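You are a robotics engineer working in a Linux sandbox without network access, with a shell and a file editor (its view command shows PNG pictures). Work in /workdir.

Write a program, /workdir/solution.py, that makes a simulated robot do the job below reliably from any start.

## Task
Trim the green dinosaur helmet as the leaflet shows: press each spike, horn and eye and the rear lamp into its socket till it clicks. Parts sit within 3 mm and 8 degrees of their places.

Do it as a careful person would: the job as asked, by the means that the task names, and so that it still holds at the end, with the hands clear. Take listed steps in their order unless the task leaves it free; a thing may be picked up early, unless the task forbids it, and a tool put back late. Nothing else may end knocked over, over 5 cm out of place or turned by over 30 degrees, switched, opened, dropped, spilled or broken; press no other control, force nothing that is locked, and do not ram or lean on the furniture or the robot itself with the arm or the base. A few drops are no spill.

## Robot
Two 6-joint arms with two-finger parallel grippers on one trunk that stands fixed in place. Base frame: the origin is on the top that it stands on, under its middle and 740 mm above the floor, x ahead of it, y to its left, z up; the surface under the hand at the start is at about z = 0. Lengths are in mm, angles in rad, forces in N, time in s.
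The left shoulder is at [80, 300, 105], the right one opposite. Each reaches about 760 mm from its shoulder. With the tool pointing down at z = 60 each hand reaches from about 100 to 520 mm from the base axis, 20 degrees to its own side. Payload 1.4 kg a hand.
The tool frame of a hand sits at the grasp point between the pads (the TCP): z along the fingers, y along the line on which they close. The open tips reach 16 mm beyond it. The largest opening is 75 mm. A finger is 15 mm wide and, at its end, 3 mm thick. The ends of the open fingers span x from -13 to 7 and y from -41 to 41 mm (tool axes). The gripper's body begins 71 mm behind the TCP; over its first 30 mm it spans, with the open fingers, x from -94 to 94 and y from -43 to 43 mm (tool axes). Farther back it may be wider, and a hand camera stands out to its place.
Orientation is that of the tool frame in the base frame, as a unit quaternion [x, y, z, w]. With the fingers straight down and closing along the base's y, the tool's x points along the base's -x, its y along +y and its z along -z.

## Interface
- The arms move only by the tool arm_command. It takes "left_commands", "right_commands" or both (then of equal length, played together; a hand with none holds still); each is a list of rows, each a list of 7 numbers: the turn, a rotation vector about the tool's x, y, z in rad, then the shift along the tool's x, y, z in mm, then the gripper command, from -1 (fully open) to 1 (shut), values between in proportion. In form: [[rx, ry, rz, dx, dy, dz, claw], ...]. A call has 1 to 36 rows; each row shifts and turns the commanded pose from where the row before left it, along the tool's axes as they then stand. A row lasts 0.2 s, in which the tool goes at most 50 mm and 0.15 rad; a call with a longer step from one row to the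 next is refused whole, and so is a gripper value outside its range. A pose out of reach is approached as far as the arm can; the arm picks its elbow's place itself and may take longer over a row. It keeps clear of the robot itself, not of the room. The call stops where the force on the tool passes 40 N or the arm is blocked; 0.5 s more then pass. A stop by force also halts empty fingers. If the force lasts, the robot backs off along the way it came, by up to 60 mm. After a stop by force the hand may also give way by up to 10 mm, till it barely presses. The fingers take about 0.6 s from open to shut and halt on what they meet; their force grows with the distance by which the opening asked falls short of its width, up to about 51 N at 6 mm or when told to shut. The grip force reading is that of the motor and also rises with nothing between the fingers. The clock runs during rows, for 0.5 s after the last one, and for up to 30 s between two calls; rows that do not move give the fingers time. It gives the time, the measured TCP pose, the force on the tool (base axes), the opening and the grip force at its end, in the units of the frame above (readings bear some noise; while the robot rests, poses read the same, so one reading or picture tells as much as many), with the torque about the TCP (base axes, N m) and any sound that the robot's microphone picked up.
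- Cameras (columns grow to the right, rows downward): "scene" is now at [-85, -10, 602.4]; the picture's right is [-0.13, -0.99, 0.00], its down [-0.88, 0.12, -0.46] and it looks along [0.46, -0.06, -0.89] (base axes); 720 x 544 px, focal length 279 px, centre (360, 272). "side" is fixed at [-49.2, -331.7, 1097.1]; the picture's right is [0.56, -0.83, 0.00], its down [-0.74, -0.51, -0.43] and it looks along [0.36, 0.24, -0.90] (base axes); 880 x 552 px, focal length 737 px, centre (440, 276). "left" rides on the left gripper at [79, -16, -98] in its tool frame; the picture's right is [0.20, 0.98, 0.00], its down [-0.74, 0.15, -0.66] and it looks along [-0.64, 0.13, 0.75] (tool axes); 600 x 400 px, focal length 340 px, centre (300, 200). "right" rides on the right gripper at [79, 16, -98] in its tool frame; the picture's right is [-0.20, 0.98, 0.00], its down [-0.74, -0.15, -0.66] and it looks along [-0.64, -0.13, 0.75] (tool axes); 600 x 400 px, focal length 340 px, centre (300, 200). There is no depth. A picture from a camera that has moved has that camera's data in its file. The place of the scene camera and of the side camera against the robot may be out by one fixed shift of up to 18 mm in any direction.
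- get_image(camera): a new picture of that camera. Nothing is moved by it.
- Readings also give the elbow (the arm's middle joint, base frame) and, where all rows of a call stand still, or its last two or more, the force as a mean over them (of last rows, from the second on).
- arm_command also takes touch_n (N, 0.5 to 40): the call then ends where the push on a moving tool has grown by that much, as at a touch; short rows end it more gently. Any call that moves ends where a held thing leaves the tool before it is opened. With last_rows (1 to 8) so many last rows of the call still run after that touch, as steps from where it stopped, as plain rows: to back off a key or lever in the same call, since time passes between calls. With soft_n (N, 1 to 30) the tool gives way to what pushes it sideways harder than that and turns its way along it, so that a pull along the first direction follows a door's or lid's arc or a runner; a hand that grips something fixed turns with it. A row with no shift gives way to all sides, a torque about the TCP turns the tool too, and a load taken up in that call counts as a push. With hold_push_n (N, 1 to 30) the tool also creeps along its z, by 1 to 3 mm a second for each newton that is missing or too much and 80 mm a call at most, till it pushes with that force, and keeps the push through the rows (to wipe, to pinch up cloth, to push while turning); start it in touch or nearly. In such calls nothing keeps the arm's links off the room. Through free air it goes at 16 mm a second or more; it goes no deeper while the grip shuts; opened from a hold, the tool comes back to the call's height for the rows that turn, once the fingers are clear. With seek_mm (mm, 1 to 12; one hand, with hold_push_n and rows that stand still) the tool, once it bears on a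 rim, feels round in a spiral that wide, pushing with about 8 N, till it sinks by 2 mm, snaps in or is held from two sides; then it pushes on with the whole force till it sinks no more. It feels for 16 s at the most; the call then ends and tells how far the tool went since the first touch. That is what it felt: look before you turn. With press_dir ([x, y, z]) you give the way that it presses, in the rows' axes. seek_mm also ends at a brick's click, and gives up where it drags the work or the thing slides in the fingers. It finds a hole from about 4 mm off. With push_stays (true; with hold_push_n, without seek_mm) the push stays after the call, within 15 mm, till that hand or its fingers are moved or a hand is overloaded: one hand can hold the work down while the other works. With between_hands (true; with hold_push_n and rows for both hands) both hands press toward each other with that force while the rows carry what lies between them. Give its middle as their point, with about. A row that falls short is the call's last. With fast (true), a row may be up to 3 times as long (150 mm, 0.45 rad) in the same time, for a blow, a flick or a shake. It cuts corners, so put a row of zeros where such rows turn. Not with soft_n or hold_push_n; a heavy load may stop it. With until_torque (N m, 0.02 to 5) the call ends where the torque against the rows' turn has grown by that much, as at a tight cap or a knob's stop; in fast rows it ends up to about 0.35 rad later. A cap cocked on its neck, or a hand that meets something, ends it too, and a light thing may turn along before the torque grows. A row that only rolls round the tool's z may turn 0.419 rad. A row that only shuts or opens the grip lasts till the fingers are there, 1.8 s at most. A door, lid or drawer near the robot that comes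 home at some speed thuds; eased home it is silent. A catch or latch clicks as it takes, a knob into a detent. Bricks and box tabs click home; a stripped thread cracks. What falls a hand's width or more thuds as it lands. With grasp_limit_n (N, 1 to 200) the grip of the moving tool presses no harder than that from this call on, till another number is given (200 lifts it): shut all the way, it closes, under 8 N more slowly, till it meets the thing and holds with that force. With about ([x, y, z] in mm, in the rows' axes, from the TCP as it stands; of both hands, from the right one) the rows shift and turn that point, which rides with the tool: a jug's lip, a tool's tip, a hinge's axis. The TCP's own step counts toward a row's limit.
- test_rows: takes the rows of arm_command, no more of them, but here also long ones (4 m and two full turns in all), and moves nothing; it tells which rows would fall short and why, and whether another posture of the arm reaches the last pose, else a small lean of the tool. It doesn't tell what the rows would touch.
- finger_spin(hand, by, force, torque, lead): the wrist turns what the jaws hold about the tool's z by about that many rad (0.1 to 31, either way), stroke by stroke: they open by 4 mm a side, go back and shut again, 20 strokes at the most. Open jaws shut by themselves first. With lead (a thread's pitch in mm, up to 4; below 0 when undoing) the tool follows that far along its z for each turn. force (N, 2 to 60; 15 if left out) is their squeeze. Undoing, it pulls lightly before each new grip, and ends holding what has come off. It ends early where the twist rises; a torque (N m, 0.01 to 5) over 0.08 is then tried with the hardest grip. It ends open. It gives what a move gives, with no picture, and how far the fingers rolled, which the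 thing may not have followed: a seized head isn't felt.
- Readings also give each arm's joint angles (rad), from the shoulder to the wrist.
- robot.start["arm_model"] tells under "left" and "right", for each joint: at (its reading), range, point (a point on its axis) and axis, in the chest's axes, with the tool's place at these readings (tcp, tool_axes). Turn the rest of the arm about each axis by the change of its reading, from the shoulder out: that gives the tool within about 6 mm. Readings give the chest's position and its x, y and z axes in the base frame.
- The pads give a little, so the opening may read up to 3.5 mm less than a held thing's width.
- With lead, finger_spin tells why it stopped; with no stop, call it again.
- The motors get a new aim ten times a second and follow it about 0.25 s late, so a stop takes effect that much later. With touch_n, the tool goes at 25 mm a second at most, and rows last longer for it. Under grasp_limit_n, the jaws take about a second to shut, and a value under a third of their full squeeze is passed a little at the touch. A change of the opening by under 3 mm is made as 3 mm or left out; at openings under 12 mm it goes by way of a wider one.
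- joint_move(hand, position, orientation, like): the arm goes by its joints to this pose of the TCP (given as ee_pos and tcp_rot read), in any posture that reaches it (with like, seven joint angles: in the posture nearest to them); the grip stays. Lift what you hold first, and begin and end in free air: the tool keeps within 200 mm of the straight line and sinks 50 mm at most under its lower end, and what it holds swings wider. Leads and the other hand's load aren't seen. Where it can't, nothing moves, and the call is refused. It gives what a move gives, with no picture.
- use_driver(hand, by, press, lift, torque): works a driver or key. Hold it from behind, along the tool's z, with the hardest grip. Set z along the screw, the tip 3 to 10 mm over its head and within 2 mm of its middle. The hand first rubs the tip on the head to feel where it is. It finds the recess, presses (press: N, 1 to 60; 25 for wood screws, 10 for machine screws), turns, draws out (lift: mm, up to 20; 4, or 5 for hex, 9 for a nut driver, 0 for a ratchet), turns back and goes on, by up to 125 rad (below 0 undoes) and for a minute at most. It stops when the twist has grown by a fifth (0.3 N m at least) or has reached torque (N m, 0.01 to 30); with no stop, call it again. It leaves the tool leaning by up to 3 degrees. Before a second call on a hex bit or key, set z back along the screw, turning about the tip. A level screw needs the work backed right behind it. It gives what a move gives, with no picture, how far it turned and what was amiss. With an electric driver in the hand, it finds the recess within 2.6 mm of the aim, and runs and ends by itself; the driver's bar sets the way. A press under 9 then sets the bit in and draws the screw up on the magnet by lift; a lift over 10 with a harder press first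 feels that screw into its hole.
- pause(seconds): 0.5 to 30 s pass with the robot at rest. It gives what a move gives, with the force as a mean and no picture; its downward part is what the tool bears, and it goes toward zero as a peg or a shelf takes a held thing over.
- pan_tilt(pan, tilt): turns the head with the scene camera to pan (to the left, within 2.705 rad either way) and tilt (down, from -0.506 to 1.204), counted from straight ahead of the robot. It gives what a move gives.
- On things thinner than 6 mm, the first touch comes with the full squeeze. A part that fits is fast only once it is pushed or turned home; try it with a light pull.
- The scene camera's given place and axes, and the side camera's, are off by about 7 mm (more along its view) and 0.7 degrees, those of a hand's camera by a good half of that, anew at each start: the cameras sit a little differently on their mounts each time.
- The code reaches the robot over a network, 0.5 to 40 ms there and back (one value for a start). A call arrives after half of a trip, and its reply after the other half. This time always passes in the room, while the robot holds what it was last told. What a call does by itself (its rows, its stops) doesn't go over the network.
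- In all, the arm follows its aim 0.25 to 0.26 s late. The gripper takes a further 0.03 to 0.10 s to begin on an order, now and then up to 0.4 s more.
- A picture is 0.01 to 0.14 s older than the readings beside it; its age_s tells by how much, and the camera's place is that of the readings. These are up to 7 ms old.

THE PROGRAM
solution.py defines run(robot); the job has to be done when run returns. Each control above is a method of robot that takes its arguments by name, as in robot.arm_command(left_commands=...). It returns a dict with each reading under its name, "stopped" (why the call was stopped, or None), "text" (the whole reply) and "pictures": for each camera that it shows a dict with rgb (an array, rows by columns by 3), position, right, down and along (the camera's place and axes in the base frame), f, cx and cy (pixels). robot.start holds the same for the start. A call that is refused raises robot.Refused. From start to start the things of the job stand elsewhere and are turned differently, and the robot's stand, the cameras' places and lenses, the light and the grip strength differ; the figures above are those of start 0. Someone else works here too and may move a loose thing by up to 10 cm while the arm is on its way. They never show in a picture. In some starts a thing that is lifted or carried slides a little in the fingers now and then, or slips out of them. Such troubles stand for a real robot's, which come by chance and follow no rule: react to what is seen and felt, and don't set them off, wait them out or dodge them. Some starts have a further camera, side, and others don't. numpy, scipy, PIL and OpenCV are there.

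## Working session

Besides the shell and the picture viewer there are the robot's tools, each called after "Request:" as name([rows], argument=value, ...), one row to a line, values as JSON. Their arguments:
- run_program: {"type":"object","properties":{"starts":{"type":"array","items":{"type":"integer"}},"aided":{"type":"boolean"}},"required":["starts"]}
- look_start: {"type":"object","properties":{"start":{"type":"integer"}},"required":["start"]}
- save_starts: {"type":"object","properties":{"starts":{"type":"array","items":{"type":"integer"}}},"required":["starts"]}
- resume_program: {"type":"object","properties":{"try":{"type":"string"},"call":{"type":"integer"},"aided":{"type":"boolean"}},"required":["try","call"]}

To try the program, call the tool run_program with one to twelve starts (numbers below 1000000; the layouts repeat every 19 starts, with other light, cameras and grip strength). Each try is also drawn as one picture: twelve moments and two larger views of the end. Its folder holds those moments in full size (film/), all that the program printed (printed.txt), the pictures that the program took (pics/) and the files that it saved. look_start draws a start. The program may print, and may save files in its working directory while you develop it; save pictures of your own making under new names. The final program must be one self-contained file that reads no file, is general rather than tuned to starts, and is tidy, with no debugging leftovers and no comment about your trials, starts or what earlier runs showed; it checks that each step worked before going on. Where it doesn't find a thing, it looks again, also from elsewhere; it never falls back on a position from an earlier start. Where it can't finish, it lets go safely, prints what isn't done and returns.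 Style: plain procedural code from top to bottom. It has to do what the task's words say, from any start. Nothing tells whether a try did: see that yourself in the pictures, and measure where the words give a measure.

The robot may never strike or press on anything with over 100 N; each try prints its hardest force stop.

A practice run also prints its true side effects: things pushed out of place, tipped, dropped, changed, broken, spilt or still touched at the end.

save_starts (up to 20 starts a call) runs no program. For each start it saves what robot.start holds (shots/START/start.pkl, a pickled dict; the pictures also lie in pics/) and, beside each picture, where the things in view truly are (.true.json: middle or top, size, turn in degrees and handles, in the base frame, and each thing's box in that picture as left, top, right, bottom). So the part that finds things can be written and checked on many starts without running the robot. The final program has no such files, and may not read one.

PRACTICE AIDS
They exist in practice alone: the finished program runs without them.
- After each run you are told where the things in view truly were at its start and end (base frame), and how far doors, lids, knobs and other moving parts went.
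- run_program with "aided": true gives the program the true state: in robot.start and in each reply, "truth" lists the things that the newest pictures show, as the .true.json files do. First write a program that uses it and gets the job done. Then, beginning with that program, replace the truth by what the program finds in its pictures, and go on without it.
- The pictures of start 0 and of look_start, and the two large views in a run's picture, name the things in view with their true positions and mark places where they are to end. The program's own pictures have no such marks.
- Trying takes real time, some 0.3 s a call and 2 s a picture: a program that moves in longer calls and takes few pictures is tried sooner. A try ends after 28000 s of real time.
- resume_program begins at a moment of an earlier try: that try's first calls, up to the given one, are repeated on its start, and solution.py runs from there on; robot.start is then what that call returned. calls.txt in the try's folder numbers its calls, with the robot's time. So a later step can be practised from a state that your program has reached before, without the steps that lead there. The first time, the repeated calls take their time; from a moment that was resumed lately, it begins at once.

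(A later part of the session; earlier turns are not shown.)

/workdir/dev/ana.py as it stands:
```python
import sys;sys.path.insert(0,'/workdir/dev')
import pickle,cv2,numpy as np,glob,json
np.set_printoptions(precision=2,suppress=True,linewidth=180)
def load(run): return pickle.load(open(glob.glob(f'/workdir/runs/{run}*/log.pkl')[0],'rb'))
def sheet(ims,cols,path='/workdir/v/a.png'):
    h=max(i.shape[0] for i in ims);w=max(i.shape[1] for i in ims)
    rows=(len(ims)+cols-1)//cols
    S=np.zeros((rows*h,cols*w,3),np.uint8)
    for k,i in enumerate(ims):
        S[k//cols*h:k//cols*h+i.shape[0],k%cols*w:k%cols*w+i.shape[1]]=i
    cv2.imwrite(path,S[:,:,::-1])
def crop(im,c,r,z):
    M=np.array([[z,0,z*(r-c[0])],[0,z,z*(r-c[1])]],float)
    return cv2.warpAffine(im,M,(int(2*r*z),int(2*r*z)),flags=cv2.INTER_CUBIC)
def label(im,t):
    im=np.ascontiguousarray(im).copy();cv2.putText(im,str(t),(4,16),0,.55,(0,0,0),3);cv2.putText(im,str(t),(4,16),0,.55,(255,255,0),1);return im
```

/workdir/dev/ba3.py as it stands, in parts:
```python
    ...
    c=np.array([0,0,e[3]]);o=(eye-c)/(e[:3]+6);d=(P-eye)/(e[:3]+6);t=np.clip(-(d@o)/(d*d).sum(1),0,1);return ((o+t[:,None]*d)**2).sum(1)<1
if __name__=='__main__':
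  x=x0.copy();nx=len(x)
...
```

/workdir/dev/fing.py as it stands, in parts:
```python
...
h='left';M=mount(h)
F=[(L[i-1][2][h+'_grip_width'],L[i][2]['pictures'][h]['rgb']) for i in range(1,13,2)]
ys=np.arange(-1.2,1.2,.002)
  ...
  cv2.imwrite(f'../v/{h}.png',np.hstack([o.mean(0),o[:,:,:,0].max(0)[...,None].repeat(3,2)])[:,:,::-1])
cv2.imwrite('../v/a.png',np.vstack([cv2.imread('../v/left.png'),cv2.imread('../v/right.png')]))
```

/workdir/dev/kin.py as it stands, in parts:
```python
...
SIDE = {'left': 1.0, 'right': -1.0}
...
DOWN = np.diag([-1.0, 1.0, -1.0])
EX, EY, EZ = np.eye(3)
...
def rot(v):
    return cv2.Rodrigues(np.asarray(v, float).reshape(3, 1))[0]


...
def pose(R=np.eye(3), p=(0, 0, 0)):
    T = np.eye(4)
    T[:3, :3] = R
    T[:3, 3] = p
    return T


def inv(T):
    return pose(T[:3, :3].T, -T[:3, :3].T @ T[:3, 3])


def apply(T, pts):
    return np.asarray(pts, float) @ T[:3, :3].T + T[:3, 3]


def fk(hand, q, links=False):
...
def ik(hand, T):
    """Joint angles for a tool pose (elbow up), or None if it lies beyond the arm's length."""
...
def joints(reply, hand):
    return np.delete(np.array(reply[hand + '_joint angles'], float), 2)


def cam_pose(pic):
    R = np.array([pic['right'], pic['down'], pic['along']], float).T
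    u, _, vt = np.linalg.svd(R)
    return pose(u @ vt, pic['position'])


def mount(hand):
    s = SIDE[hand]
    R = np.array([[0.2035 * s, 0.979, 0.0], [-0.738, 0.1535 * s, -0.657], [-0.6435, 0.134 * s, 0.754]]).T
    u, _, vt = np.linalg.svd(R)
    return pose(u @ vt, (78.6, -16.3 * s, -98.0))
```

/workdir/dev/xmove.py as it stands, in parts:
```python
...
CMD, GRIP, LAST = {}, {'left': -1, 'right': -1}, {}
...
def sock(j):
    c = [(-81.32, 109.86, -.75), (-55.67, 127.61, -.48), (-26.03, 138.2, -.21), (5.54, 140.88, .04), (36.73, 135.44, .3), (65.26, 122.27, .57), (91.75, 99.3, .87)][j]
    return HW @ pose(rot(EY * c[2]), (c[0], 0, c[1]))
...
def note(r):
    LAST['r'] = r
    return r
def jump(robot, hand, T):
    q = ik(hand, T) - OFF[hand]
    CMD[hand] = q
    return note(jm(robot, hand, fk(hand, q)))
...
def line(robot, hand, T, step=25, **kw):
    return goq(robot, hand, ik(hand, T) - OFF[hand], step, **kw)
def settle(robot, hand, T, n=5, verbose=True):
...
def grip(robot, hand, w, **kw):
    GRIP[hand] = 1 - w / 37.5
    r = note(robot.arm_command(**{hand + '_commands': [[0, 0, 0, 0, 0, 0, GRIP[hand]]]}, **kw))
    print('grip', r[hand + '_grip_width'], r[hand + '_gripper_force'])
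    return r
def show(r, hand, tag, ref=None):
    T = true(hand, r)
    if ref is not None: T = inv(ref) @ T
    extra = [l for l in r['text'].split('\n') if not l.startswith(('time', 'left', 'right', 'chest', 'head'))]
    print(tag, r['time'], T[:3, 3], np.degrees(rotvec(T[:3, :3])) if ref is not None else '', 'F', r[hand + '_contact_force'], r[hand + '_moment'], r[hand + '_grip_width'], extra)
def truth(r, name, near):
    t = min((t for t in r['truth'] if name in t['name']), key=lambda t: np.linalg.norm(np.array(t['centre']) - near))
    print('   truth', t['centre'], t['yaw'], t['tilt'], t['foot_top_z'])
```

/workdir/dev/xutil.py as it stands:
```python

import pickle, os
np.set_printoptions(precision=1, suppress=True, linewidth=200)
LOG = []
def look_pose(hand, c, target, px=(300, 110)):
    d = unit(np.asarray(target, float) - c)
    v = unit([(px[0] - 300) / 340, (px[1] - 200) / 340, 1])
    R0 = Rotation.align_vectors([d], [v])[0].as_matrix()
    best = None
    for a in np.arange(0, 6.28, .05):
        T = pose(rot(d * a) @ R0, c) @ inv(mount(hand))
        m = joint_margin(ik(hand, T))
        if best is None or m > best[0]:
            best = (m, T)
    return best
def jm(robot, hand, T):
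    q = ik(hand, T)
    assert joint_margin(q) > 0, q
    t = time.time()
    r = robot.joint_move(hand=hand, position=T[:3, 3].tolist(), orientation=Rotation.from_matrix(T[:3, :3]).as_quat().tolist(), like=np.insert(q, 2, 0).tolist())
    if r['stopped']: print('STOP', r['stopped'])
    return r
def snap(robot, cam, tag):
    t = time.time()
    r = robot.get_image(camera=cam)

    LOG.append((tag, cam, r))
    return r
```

View /workdir/v/a.png

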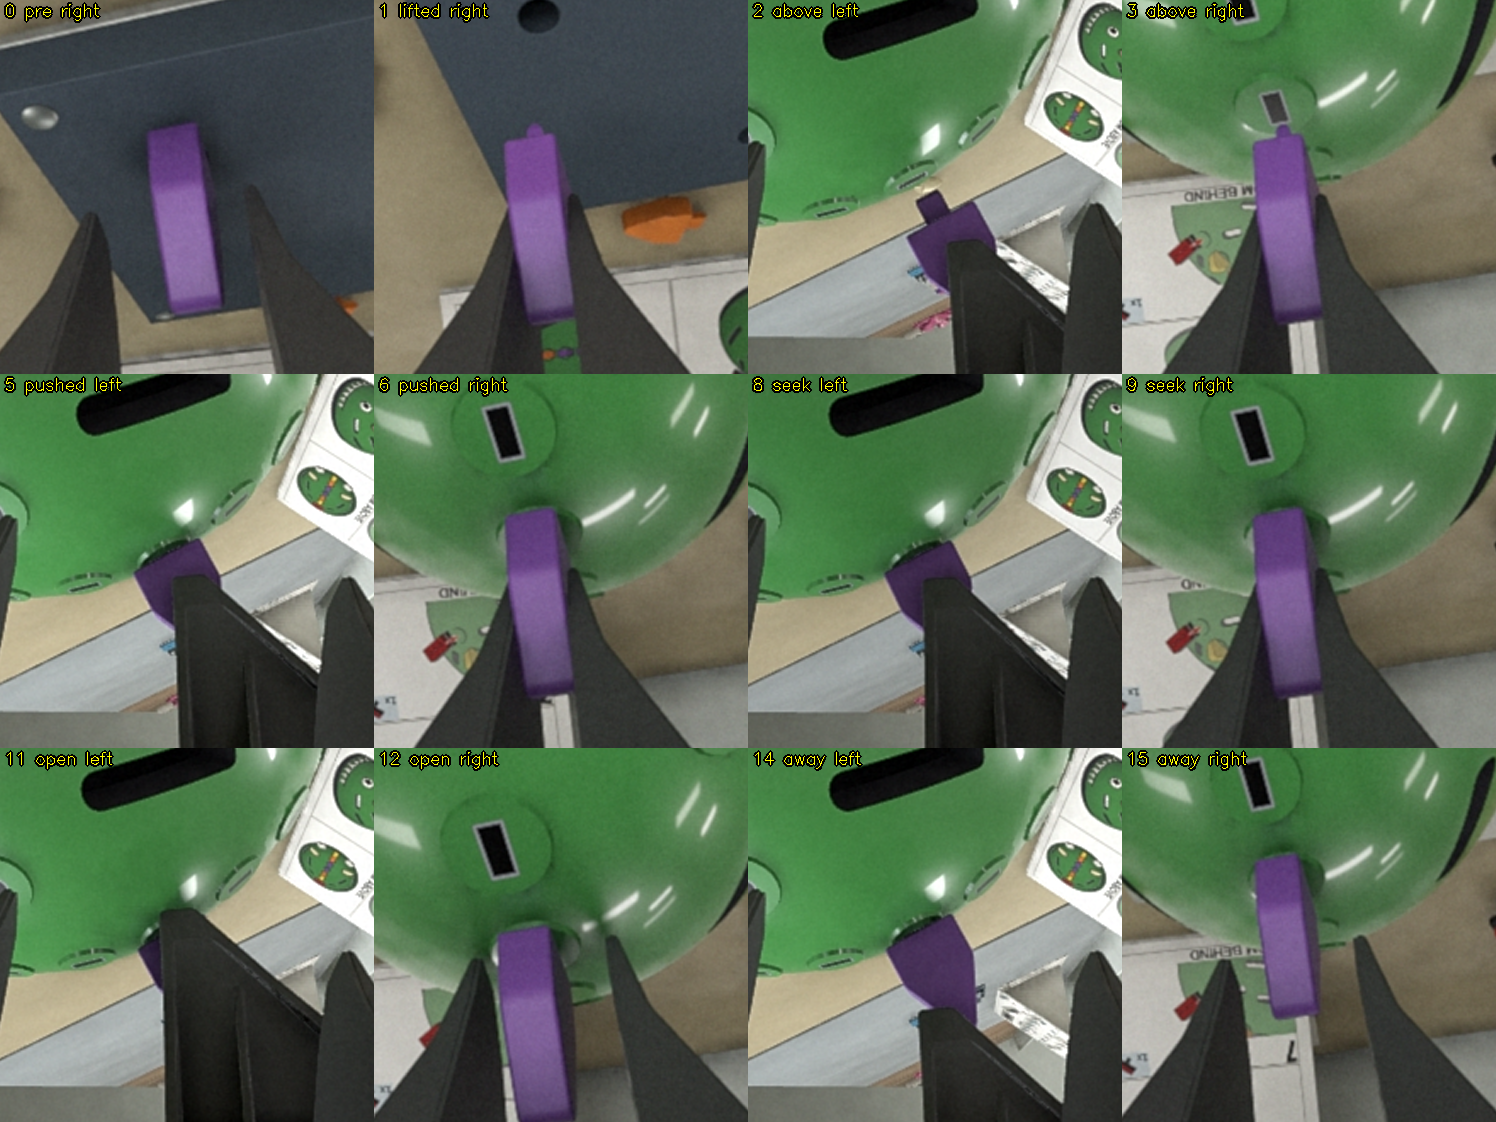

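```bash
cd /workdir/dev && python3 - <<'E'
s=open('xmove.py').read()
s=s.replace("""if not l.startswith(('time', 'left', 'right', 'chest', 'head'))]""","""if not l.startswith(('time', 'left_', 'right_', 'chest', 'head', 'left joints', 'right joints'))]""")
open('xmove.py','w').write(s)
E
cat > exp5.py <<'E'
def run(robot):
    note(robot.start)
    home = {h: pose(rot(EY * -.7) @ DOWN, (330, 330 * SIDE[h], 300)) for h in SIDE}
    jump(robot, 'left', home['left'])
    h = 'right'
    G = pose(rot(EY * -.4) @ DOWN, (0, 0, 24))      # tool in part frame (origin at the base)
    S0 = pose(p=(333, -460, 18))
    jump(robot, h, pose(p=(0, 0, 70)) @ S0 @ G); grip(robot, h, 36)
    line(robot, h, S0 @ G); settle(robot, h, S0 @ G, verbose=False)
    grip(robot, h, 0)
    line(robot, h, pose(p=(0, 0, 60)) @ S0 @ G)
    jump(robot, h, home[h])
    S = sock(3)
    jump(robot, h, S @ pose(p=(0, 0, 50)) @ G)
    def pics(tag):
        r = snap(robot, h, tag); truth(r, 'tall', S[:3, 3]); LOG.append(('pose', None, LAST['r']))
    for dx, dy in ((0, 0), (0, 2), (0, 4), (0, -3), (0, -5), (2, -1), (4, -1), (-4, -1), (-6, -1), (-1, -1)):
        A = S @ pose(p=(dx, dy, 0))
        line(robot, h, A @ pose(p=(0, 0, 24)) @ G)
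        line(robot, h, A @ pose(p=(0, 0, 15)) @ G); settle(robot, h, A @ pose(p=(0, 0, 15)) @ G, n=3, verbose=False)
        print('offset', dx, dy)
        pics('above')
        for z in (6, -2):
            r = line(robot, h, A @ pose(p=(0, 0, z)) @ G, step=4); show(r, h, z, S @ pose(G[:3, :3] @ G[:3, :3].T, G[:3, 3]))
        pics('down')
    for z in range(-6, -50, -4):
        r = line(robot, h, A @ pose(p=(0, 0, z)) @ G); show(r, h, z, S @ pose(p=G[:3, 3]))
        if r['stopped'] or 'click' in r['text']: print(r.keys()); break
    pics('pushed')
    for z in (0, 5, 10, 15):
        r = line(robot, h, A @ pose(p=(0, 0, z)) @ G); show(r, h, z, S @ pose(p=G[:3, 3]))
    pics('pulled')
    r = line(robot, h, A @ G)
    r = grip(robot, h, 30)
    r = note(robot.arm_command(right_commands=[[0, 0, 0, 0, 0, -15, GRIP[h]]] * 3))
    pics('away')
    pickle.dump(LOG, open('log.pkl', 'wb'))
E
sed -i "s/np.degrees(rotvec(T\[:3, :3\])) if ref is not None else '', //" xmove.py
cat kin.py xutil.py xmove.py exp5.py > ../solution.py
```

```text
(no output)
```

Request:
run_program(starts=[0], aided=true)

```text
start 0: the program ran to its end; ended at 82 s after 120 calls; force stops 0; side effects: none; picture: runs/007_start0/film.png
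truly, at the start (base frame, mm): small spike middle [209.0, 52.0, 6.0], turned -146.0 degrees; medium spike middle [483.0, -426.0, 6.0], turned -139.0 degrees; tall spike middle [408.0, 80.0, 33.0], turned -90.0 degrees; tall spike middle [333.0, -460.0, 33.0], turned -90.0 degrees; medium spike middle [229.0, 168.0, 6.0], turned -156.0 degrees; small spike middle [349.0, -539.0, 6.0], turned -91.0 degrees; dinosaur horn middle [351.0, 320.0, 25.0], turned -135.0 degrees; dinosaur horn middle [396.0, -596.0, 9.0], turned 42.0 degrees; dinosaur eye middle [460.0, 160.0, 16.0], turned -68.0 degrees; dinosaur eye middle [198.0, -202.0, 16.0], turned 125.0 degrees; rear lamp middle [585.0, 2.0, 15.0], turned -62.0 degrees; dinosaur helmet middle [370.0, -120.0, 78.0], turned -90.0 degrees; leaflet middle [643.0, -367.0, 133.0], turned -96.0 degrees
truly, at the end (base frame, mm): small spike middle [209.0, 52.0, 6.0], turned -146.0 degrees; medium spike middle [483.0, -426.0, 6.0], turned -139.0 degrees; tall spike middle [408.0, 80.0, 33.0], turned -90.0 degrees; tall spike middle [569.0, -132.0, 6.0], turned -123.0 degrees; medium spike middle [229.0, 168.0, 6.0], turned -156.0 degrees; small spike middle [349.0, -539.0, 6.0], turned -91.0 degrees; dinosaur horn middle [351.0, 320.0, 25.0], turned -135.0 degrees; dinosaur horn middle [396.0, -596.0, 9.0], turned 42.0 degrees; dinosaur eye middle [460.0, 160.0, 16.0], turned -68.0 degrees; dinosaur eye middle [198.0, -202.0, 16.0], turned 125.0 degrees; rear lamp middle [585.0, 2.0, 15.0], turned -62.0 degrees; dinosaur helmet middle [369.0, -120.0, 78.0], turned -90.0 degrees; leaflet middle [643.0, -367.0, 133.0], turned -96.0 degrees
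.1] [-0.01, 0.01, 0.01] 10.9 []
-2 46.3 [ 1.4 -0.9  4. ] F [1.1, 0.5, 4.9] [-0.06, -0.03, 0.01] 10.9 []
   truth [376.0, -120.0, 158.0] -90.0 3 [132.0, 185.0]
offset 4 -1
   truth [377.0, -120.0, 168.0] -90.0 4 [141.0, 195.0]
6 51.0 [ 2.9 -2.   5.2] F [0.9, 0.3, 0.3] [-0.05, 0.01, 0.0] 10.9 []
-2 51.9 [ 2.1 -1.5  4.3] F [1.0, 1.5, 5.5] [0.0, 0.0, 0.01] 10.9 []
   truth [377.0, -120.0, 158.0] -90.0 3 [132.0, 185.0]
offset -4 -1
   truth [371.0, -120.0, 169.0] -90.0 4 [142.0, 195.0]
6 55.4 [-2.5 -0.6 13.2] F [-0.1, 0.2, 3.1] [0.0, 0.03, 0.04] 10.9 []
-2 56.3 [-2.9 -1.2 13.1] F [0.4, -0.3, 7.4] [0.0, 0.05, -0.03] 10.9 []
   truth [372.0, -119.0, 168.0] -90.0 2 [141.0, 194.0]
offset -6 -1
   truth [369.0, -120.0, 168.0] -90.0 4 [141.0, 195.0]
6 61.4 [-6.4 -1.6 13.1] F [0.9, 0.9, 5.3] [-0.01, 0.03, -0.01] 10.9 []
-2 62.3 [-7.4 -2.2 12.6] F [0.5, -0.7, 8.4] [-0.03, 0.04, -0.01] 10.9 []
   truth [368.0, -121.0, 168.0] -90.0 2 [142.0, 194.0]
offset -1 -1
   truth [373.0, -119.0, 169.0] -90.0 4 [142.0, 195.0]
6 67.3 [-2.2 -0.4 13.1] F [0.2, 0.1, 5.1] [-0.05, 0.06, -0.04] 10.9 []
-2 68.2 [-2.3 -0.9 13.1] F [-1.0, -0.2, 8.4] [-0.05, 0.08, -0.02] 10.9 []
   truth [372.0, -119.0, 168.0] -90.0 2 [141.0, 194.0]
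-6 68.9 [-2.7 -1.2 13. ] F [-2.2, 0.1, 11.3] [-0.01, 0.16, -0.02] 10.9 []
-10 69.6 [-3.1 -1.4 12.7] F [-0.9, -1.2, 11.0] [-0.03, 0.13, 0.01] 10.9 []
-14 70.3 [-3.3 -1.5 12.7] F [-1.2, -1.4, 13.1] [-0.06, 0.17, 0.01] 10.9 []
-18 71.0 [-3.3 -2.4 12.2] F [-3.5, -0.5, 15.0] [0.01, 0.2, 0.02] 10.9 []
-22 71.7 [-3.7 -1.8 12.1] F [-3.2, -1.5, 16.1] [-0.09, 0.19, -0.01] 10.9 []
-26 72.4 [-4.1 -2.  11.6] F [-3.8, -2.3, 16.7] [-0.03, 0.23, -0.01] 10.9 []
-30 73.1 [-4.1 -2.  11.2] F [-3.7, -1.7, 18.3] [-0.05, 0.2, 0.0] 10.9 []
-34 73.8 [-4.4 -1.8 11.6] F [-3.5, -2.9, 19.8] [-0.02, 0.24, 0.03] 10.9 []
-38 74.5 [-4.6 -1.9 10. ] F [-4.8, -2.5, 21.2] [-0.06, 0.26, -0.01] 10.9 []
-42 75.3 [-3.6 -1.8  8.8] F [-6.0, -3.4, 22.5] [-0.01, 0.3, -0.03] 10.9 []
-46 76.0 [-4.1 -1.7  7. ] F [-6.6, -3.1, 22.3] [-0.03, 0.3, 0.02] 10.9 []
   truth [371.0, -120.0, 168.0] -90.0 5 [141.0, 195.0]
0 76.9 [-1.9 -1.5 12.7] F [-1.8, -1.1, 3.5] [0.0, 0.04, -0.04] 10.9 []
5 77.6 [-1.7 -0.6 13. ] F [-2.1, -1.0, 1.4] [0.04, 0.0, 0.05] 10.9 []
10 78.3 [-1.4 -1.2 13.2] F [-1.2, -0.6, 0.2] [0.0, 0.01, -0.02] 10.9 []
15 79.0 [-2.7 -2.  14. ] F [-0.2, -1.2, -1.6] [-0.02, -0.03, -0.02] 10.9 []
   truth [372.0, -120.0, 168.0] -90.0 4 [142.0, 195.0]
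grip 29.9 0.0
   truth [408.0, 80.0, 33.0] -90.0 0 [7.0, 59.0]
```

```bash
cd /workdir; head -32 runs/007_start0/printed.txt
```

```text
grip 36.0 0.0
grip 11.2 50.4
offset 0 0
   truth [374.0, -118.0, 169.0] -90.0 4 [142.0, 196.0]
6 17.4 [-0.8 -0.4 13.3] F [-1.4, -0.1, 4.6] [-0.05, 0.01, -0.01] 11.2 []
-2 18.3 [-1.7  0.6 12.6] F [-1.5, -0.3, 6.6] [-0.06, 0.14, -0.02] 11.2 []
   truth [374.0, -118.0, 168.0] -90.0 3 [141.0, 194.0]
offset 0 2
   truth [374.0, -118.0, 170.0] -90.0 4 [143.0, 196.0]
6 23.1 [-1.1  1.5 13.9] F [1.4, 0.3, 5.0] [0.02, 0.08, 0.0] 11.2 []
-2 24.1 [-1.4  1.3 12.8] F [-0.9, 0.1, 8.4] [-0.01, 0.1, -0.01] 11.2 []
   truth [374.0, -118.0, 168.0] -90.0 2 [141.0, 194.0]
offset 0 4
   truth [376.0, -116.0, 168.0] -90.0 4 [142.0, 195.0]
6 27.8 [ 0.7  4.2 13.7] F [-0.1, -0.5, 4.6] [0.06, 0.02, 0.0] 11.2 []
-2 28.7 [ 0.2  3.9 13.4] F [-0.6, 0.3, 7.4] [-0.04, 0.08, 0.02] 11.2 []
   truth [376.0, -115.0, 168.0] -90.0 2 [141.0, 194.0]
offset 0 -3
   truth [374.0, -121.0, 168.0] -90.0 4 [141.0, 194.0]
6 33.6 [-1.1 -2.2 13.3] F [0.2, -0.5, 5.4] [-0.02, 0.04, 0.01] 11.2 []
-2 34.5 [-0.8 -2.9 13.2] F [-1.5, 0.2, 9.6] [-0.03, 0.14, 0.02] 10.9 []
   truth [374.0, -121.0, 168.0] -90.0 3 [141.0, 194.0]
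offset 0 -5
   truth [374.0, -123.0, 169.0] -90.0 4 [142.0, 195.0]
6 39.6 [ 0.1 -3.6 13.5] F [0.9, 0.4, 5.4] [-0.03, 0.09, 0.01] 10.9 []
-2 40.5 [-0.5 -3.9 13.5] F [-0.6, 0.0, 7.7] [0.01, 0.08, -0.03] 10.9 []
   truth [374.0, -122.0, 168.0] -90.0 2 [141.0, 194.0]
offset 2 -1
   truth [377.0, -121.0, 168.0] -90.0 4 [141.0, 195.0]
6 45.4 [ 1.7 -1.2  5.5] F [0.8, 0.5, 0.1] [-0.01, 0.01, 0.01] 10.9 []
-2 46.3 [ 1.4 -0.9  4. ] F [1.1, 0.5, 4.9] [-0.06, -0.03, 0.01] 10.9 []
   truth [376.0, -120.0, 158.0] -90.0 3 [132.0, 185.0]
```

```bash
cd /workdir/dev && cat > exp6.py <<'E'
def run(robot):
    note(robot.start)
    home = {h: pose(rot(EY * -.7) @ DOWN, (330, 330 * SIDE[h], 300)) for h in SIDE}
    jump(robot, 'left', home['left'])
    h = 'right'
    G = pose(rot(EY * -.4) @ DOWN, (0, 0, 24))      # tool in part frame (origin at the base)
    S0 = pose(p=(333, -460, 18))
    jump(robot, h, pose(p=(0, 0, 70)) @ S0 @ G); grip(robot, h, 36)
    line(robot, h, S0 @ G); settle(robot, h, S0 @ G, verbose=False)
    grip(robot, h, 0)
    line(robot, h, pose(p=(0, 0, 60)) @ S0 @ G)
    jump(robot, h, home[h])
    S = sock(3)
    jump(robot, h, S @ pose(p=(0, 0, 50)) @ G)
    def pics(tag):
        r = snap(robot, h, tag); truth(r, 'tall', S[:3, 3]); LOG.append(('pose', None, LAST['r']))
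    def sync():
        q = joints(LAST['r'], h); CMD[h] = q; note(jm(robot, h, fk(h, q)))
    for dx, dy in ((2, 1.5), (2, -4), (-1.5, -1), (5, -3)):
        A = S @ pose(p=(dx, dy, 0))
        line(robot, h, A @ pose(p=(0, 0, 30)) @ G)
        line(robot, h, A @ pose(p=(0, 0, 19)) @ G); settle(robot, h, A @ pose(p=(0, 0, 19)) @ G, n=3, verbose=False)
        print('offset', dx, dy)
        pics('above')
        r = note(robot.arm_command(right_commands=[[0, 0, 0, 0, 0, 0, 1]] * 10, hold_push_n=6, seek_mm=4, press_dir=(G[:3, :3].T @ -EZ).tolist())); show(r, h, 'seek', S @ pose(p=G[:3, 3]))
        pics('down')
        if 'click' in r['text']: break
        for k in range(3):
            r = note(robot.arm_command(right_commands=[[0, 0, 0, *(G[:3, :3].T @ EZ * 10), 1]])); show(r, h, 'up', S @ pose(p=G[:3, 3]))
        sync()
    A = S @ pose(p=(2, -1, 0))
    line(robot, h, A @ pose(p=(0, 0, 19)) @ G); settle(robot, h, A @ pose(p=(0, 0, 19)) @ G, n=3, verbose=False)
    r = note(robot.arm_command(right_commands=[[0, 0, 0, 0, 0, 0, 1]] * 10, hold_push_n=5, seek_mm=4, press_dir=(G[:3, :3].T @ -EZ).tolist())); show(r, h, 'seek', S @ pose(p=G[:3, 3]))
    for z in range(12):
        r = note(robot.arm_command(right_commands=[[0, 0, 0, *(G[:3, :3].T @ EZ * -4), 1]])); show(r, h, 'push', S @ pose(p=G[:3, 3]))
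        if r['stopped'] or 'click' in r['text']: print(r.keys()); break
    pics('pushed')
    for z in range(z + 5):
        r = note(robot.arm_command(right_commands=[[0, 0, 0, *(G[:3, :3].T @ EZ * 4), 1]])); show(r, h, 'pull', S @ pose(p=G[:3, 3]))
    pics('pulled')
    pickle.dump(LOG, open('log.pkl', 'wb'))
E
cat kin.py xutil.py xmove.py exp6.py > ../solution.py
```

```text
(no output)
```

Request:
run_program(starts=[0], aided=true)

```text
start 0: the program ran to its end; ended at 148 s after 93 calls; force stops 0; side effects: dino spike4 is still touched; picture: runs/008_start0/film.png
truly, at the start (base frame, mm): small spike middle [209.0, 52.0, 6.0], turned -146.0 degrees; medium spike middle [483.0, -426.0, 6.0], turned -139.0 degrees; tall spike middle [408.0, 80.0, 33.0], turned -90.0 degrees; tall spike middle [333.0, -460.0, 33.0], turned -90.0 degrees; medium spike middle [229.0, 168.0, 6.0], turned -156.0 degrees; small spike middle [349.0, -539.0, 6.0], turned -91.0 degrees; dinosaur horn middle [351.0, 320.0, 25.0], turned -135.0 degrees; dinosaur horn middle [396.0, -596.0, 9.0], turned 42.0 degrees; dinosaur eye middle [460.0, 160.0, 16.0], turned -68.0 degrees; dinosaur eye middle [198.0, -202.0, 16.0], turned 125.0 degrees; rear lamp middle [585.0, 2.0, 15.0], turned -62.0 degrees; dinosaur helmet middle [370.0, -120.0, 78.0], turned -90.0 degrees; leaflet middle [643.0, -367.0, 133.0], turned -96.0 degrees
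truly, at the end (base frame, mm): small spike middle [209.0, 52.0, 6.0], turned -146.0 degrees; medium spike middle [483.0, -426.0, 6.0], turned -139.0 degrees; tall spike middle [408.0, 80.0, 33.0], turned -90.0 degrees; tall spike middle [381.0, -119.0, 160.0], turned -91.0 degrees; medium spike middle [229.0, 168.0, 6.0], turned -156.0 degrees; small spike middle [349.0, -539.0, 6.0], turned -91.0 degrees; dinosaur horn middle [351.0, 320.0, 25.0], turned -135.0 degrees; dinosaur horn middle [396.0, -596.0, 9.0], turned 42.0 degrees; dinosaur eye middle [460.0, 160.0, 16.0], turned -68.0 degrees; dinosaur eye middle [198.0, -202.0, 16.0], turned 125.0 degrees; rear lamp middle [585.0, 2.0, 15.0], turned -62.0 degrees; dinosaur helmet middle [373.0, -119.0, 82.0], turned -90.0 degrees; leaflet middle [643.0, -367.0, 133.0], turned -96.0 degrees
] 10.9 []
up 107.6 [ 1.7 -3.6 25.1] F [-1.9, -0.9, -2.1] [0.0, -0.05, 0.01] 10.9 []
seek 128.5 [ 2.8 -2.5  3.2] F [0.4, 0.4, 7.1] [-0.11, 0.08, 0.05] 10.9 ['the right tool went since the first touch: [0.1, 0.3, -0.4]']
push 129.2 [ 2.4 -2.1  3.5] F [-1.5, 0.8, 8.0] [-0.01, 0.11, -0.02] 10.9 []
push 129.9 [ 2.7 -2.4  2.8] F [-1.6, 0.1, 10.7] [-0.06, 0.14, -0.02] 10.9 []
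push 130.7 [ 2.3 -2.6  2.3] F [-1.5, -0.1, 12.0] [-0.06, 0.14, 0.03] 10.9 []
push 131.4 [ 1.8 -2.5  1.7] F [-2.1, 0.0, 12.4] [-0.07, 0.17, -0.01] 10.9 []
push 132.1 [ 1.7 -2.6  2. ] F [-3.3, -0.9, 13.5] [-0.04, 0.2, 0.01] 10.9 []
push 132.8 [ 1.7 -2.6  1.4] F [-2.2, -0.4, 17.6] [-0.19, 0.35, -0.01] 11.2 ['heard: snap']
push 133.5 [ 1.8 -2.4  1.4] F [-2.7, -0.6, 18.1] [-0.21, 0.4, -0.06] 11.2 []
push 134.2 [ 1.9 -2.4  0.5] F [-3.6, -0.8, 18.7] [-0.33, 0.42, -0.08] 11.2 []
push 134.9 [ 1.7 -2.6 -0.2] F [-3.4, -1.0, 21.5] [-0.4, 0.47, -0.1] 11.2 []
push 135.6 [ 1.8 -2.6 -0.2] F [-4.3, 0.3, 23.5] [-0.48, 0.44, -0.15] 11.2 []
push 136.3 [ 2.1 -2.6 -1.8] F [-4.9, -0.2, 23.5] [-0.56, 0.49, -0.18] 11.2 []
push 137.0 [ 2.  -1.9 -4.3] F [-5.5, -0.5, 24.2] [-0.59, 0.53, -0.21] 11.2 []
   truth [377.0, -120.0, 157.0] -91.0 2 [131.0, 183.0]
pull 137.7 [ 2.5 -2.4 -3.9] F [-4.7, -1.4, 21.6] [-0.51, 0.4, -0.24] 11.2 []
pull 138.4 [ 2.7 -2.3 -3.1] F [-6.4, -1.9, 18.9] [-0.4, 0.09, -0.18] 11.2 []
pull 139.2 [ 2.3 -2.  -1.3] F [-6.9, -1.6, 18.4] [-0.31, 0.01, -0.12] 11.2 []
pull 139.9 [ 2.4 -2.   0.1] F [-5.6, -1.6, 17.0] [-0.41, -0.09, -0.09] 11.2 []
pull 140.6 [ 2.1 -2.1 -0.2] F [-5.9, -1.6, 14.7] [-0.38, -0.08, -0.1] 11.2 []
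pull 141.3 [ 2.7 -2.2  0.6] F [-5.1, -1.1, 12.8] [-0.38, -0.1, -0.05] 11.2 []
pull 142.0 [ 2.6 -2.2  1.1] F [-4.7, -0.4, 11.5] [-0.47, -0.09, -0.03] 11.2 []
pull 142.7 [ 3.  -2.   0.7] F [-3.7, 0.2, 9.8] [-0.44, -0.2, -0.09] 11.2 []
pull 143.4 [ 3.3 -1.9  0.8] F [-5.7, -1.0, 7.7] [-0.32, -0.53, 0.03] 11.2 []
pull 144.1 [ 3.2 -2.   1.6] F [-4.5, -1.1, 5.4] [-0.21, -0.54, 0.06] 11.2 []
pull 144.8 [ 3.7 -2.1  2. ] F [-3.2, -0.9, 5.1] [-0.12, -0.47, 0.01] 11.2 []
pull 145.5 [ 4.  -1.9  2. ] F [-3.0, -1.4, 3.8] [-0.08, -0.51, 0.06] 11.2 []
pull 146.2 [ 4.3 -1.9  3.1] F [-3.0, -0.3, 2.5] [-0.02, -0.5, 0.03] 11.2 []
pull 146.9 [ 5.  -1.5  3.9] F [-2.6, -1.4, 1.1] [-0.05, -0.35, 0.05] 11.2 []
pull 147.6 [ 6.5 -1.4  5.8] F [-1.8, -1.3, -1.1] [0.0, -0.32, 0.0] 11.2 []
pull 148.3 [ 7.  -0.9  6.3] F [0.2, 0.9, -1.9] [0.07, -0.23, 0.03] 11.2 []
   truth [381.0, -119.0, 160.0] -91.0 4 [134.0, 187.0]
```

```bash
cd /workdir; head -30 runs/008_start0/printed.txt
```

```text
grip 36.0 0.0
grip 11.2 50.4
offset 2 1.5
   truth [377.0, -117.0, 172.0] -90.0 4 [146.0, 199.0]
seek 32.5 [ 2.1  0.6 12.5] F [-0.9, 1.4, 8.6] [0.01, 0.05, -0.02] 11.2 ['the right tool went since the first touch: [0.2, 0.5, 0.1]']
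   truth [377.0, -116.0, 168.0] -90.0 3 [141.0, 194.0]
up 33.2 [ 2.2  0.6 13.1] F [-1.3, 1.0, 1.3] [0.03, -0.05, -0.01] 11.2 []
up 33.9 [-4.1 -3.7 13.3] F [-1.4, -1.6, -1.3] [0.01, -0.04, -0.05] 11.2 []
up 34.6 [-6.  -4.5 23.2] F [-2.1, -0.2, -1.6] [0.02, -0.04, -0.05] 11.2 []
offset 2 -4
   truth [377.0, -123.0, 173.0] -90.0 4 [147.0, 200.0]
seek 57.0 [ 1.2 -5.8 11.2] F [-2.0, 0.5, 6.9] [-0.01, 0.02, 0.01] 10.9 ['the right tool went since the first touch: [0.1, 0.2, -0.5]']
   truth [377.0, -123.0, 167.0] -91.0 3 [141.0, 194.0]
up 57.7 [ 2.3 -5.8 12.4] F [-0.3, 0.7, 1.3] [0.02, -0.06, 0.01] 10.9 []
up 58.4 [-3.7 -9.3 13.1] F [-0.4, 0.4, 0.9] [0.04, 0.03, 0.02] 10.9 []
up 59.1 [ -7.1 -11.   22.2] F [-0.1, -0.3, -1.8] [0.01, -0.04, -0.03] 10.9 []
offset -1.5 -1
   truth [373.0, -118.0, 172.0] -90.0 4 [145.0, 199.0]
seek 80.7 [-1.  -1.2 12.6] F [0.4, 1.4, 7.2] [0.0, 0.04, 0.02] 10.9 ['the right tool went since the first touch: [0.2, 0.2, -0.1]']
   truth [374.0, -118.0, 168.0] -90.0 3 [142.0, 194.0]
up 81.4 [-2.3 -1.6 13.2] F [-0.9, 0.2, 1.1] [0.03, -0.01, -0.04] 10.9 []
up 82.1 [-8.9 -5.6 12.8] F [-2.2, 0.0, -1.2] [0.04, -0.06, 0.05] 10.9 []
up 82.8 [-10.4  -6.2  23.8] F [-1.6, -0.7, -1.5] [-0.01, -0.03, 0.0] 10.9 []
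offset 5 -3
   truth [380.0, -120.0, 173.0] -90.0 4 [146.0, 199.0]
seek 105.4 [ 7.2 -1.3 13. ] F [-1.3, -1.9, 8.7] [0.0, 0.05, -0.02] 10.9 ['the right tool went since the first touch: [0.2, 0.4, 0.1]']
   truth [383.0, -118.0, 167.0] -90.0 2 [141.0, 194.0]
up 106.2 [ 7.5 -0.5 12.7] F [-2.0, -0.7, 1.8] [0.02, -0.03, -0.01] 10.9 []
up 106.9 [ 0.9 -4.  13.5] F [-1.4, 0.3, -1.6] [-0.04, -0.04, -0.03] 10.9 []
up 107.6 [ 1.7 -3.6 25.1] F [-1.9, -0.9, -2.1] [0.0, -0.05, 0.01] 10.9 []
```

```bash
cd /workdir/dev; cat > geo1.py <<'E'
from ana import *
from kin import *
OFF = {'right': np.radians([-0.14, -1.43, 2.02, -2.3, -1.7, -2.97]), 'left': np.radians([-0.93, 2.05, -2.13, 3.79, -0.3, -3.13])}
def pr(C,P,p):
    q=apply(inv(C),P);return q[...,:2]/q[...,2:]*p['f']+(p['cx']-.5,p['cy']-.5)
def rect(p,C,z,x0,x1,y0,y1,s):
    X,Y=np.meshgrid(np.arange(x1,x0,-1/s),np.arange(y1,y0,-1/s),indexing='ij')
    u=pr(C,np.stack([X,Y,0*X+z],-1),p).astype(np.float32)
    im=cv2.remap(p['rgb'],u[...,0],u[...,1],cv2.INTER_CUBIC)
    for x in range(int(x0)//50*50,int(x1),50): cv2.putText(im,str(x),(0,int((x1-x)*s)),0,.4,(255,0,0));cv2.line(im,(0,int((x1-x)*s)),(30,int((x1-x)*s)),(255,0,0))
    for y in range(int(y0)//50*50,int(y1),50): cv2.putText(im,str(y),(int((y1-y)*s),12),0,.4,(255,0,0));cv2.line(im,(int((y1-y)*s),0),(int((y1-y)*s),20),(255,0,0))
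    return im
if __name__=='__main__':
  ims=[]
  for s in (0,4):
    d=pickle.load(open(f'../shots/{s}/start.pkl','rb'));p=d['pictures']['scene']
    ims.append(rect(p,cam_pose(p),0,-200,850,-900,700,.58))
  L=load('004')
  # right gripper with a tool-frame overlay
  G=[]
  for gi,ii in ((24,25),(29,30),(34,35)):
    T=fk('right',joints(L[gi][2],'right')+OFF['right'])
    p=L[ii][2]['pictures']['left'];C=fk('left',ik('left',cam_pose(p)@inv(mount('left')))+OFF['left'])@mount('left')@pose(p=(-.8,-.9,3))
    im=cv2.resize(p['rgb'],None,fx=1.55,fy=1.55,interpolation=cv2.INTER_CUBIC);im=(255*(im/255)**.6).astype(np.uint8)
    def seg(a,b,c=(255,0,0)):
        u=(pr(C,apply(T,[a,b]),p)+.5)*1.55;cv2.line(im,tuple(u[0].astype(int)),tuple(u[1].astype(int)),c,1,cv2.LINE_AA)
    def box(lo,hi,c):
        import itertools
        v=np.array(list(itertools.product(*zip(lo,hi))))
        for a in v:
            for b in v:
                if (a!=b).sum()==1: seg(a,b,c)
    for s in (-1,1):
        P=[(7,41,16),(-4,41,16),(-47,50,-33),(-94,62.5,-60),(-94,62.5,-68),(7,62.5,-68),(7,62.5,-54),(7,47,-16),(7,41,16)]
        for a,b in zip(P,P[1:]): seg(np.array(a)*(1,s,1),np.array(b)*(1,s,1))
    box((-94,-43,-90),(6,43,-71),(0,255,0));box((-74,-30,-200),(-14,30,-90),(0,255,255));box((76,3,-124),(104,31,-96),(255,255,0))
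    G.append(im[:,155:775])
  cv2.imwrite('../v/a.png',np.vstack([np.hstack(ims)[:,:1856],np.hstack(G)[:,:1856]])[:,:,::-1])
E
python3 geo1.py
```

```text
(no output)
```

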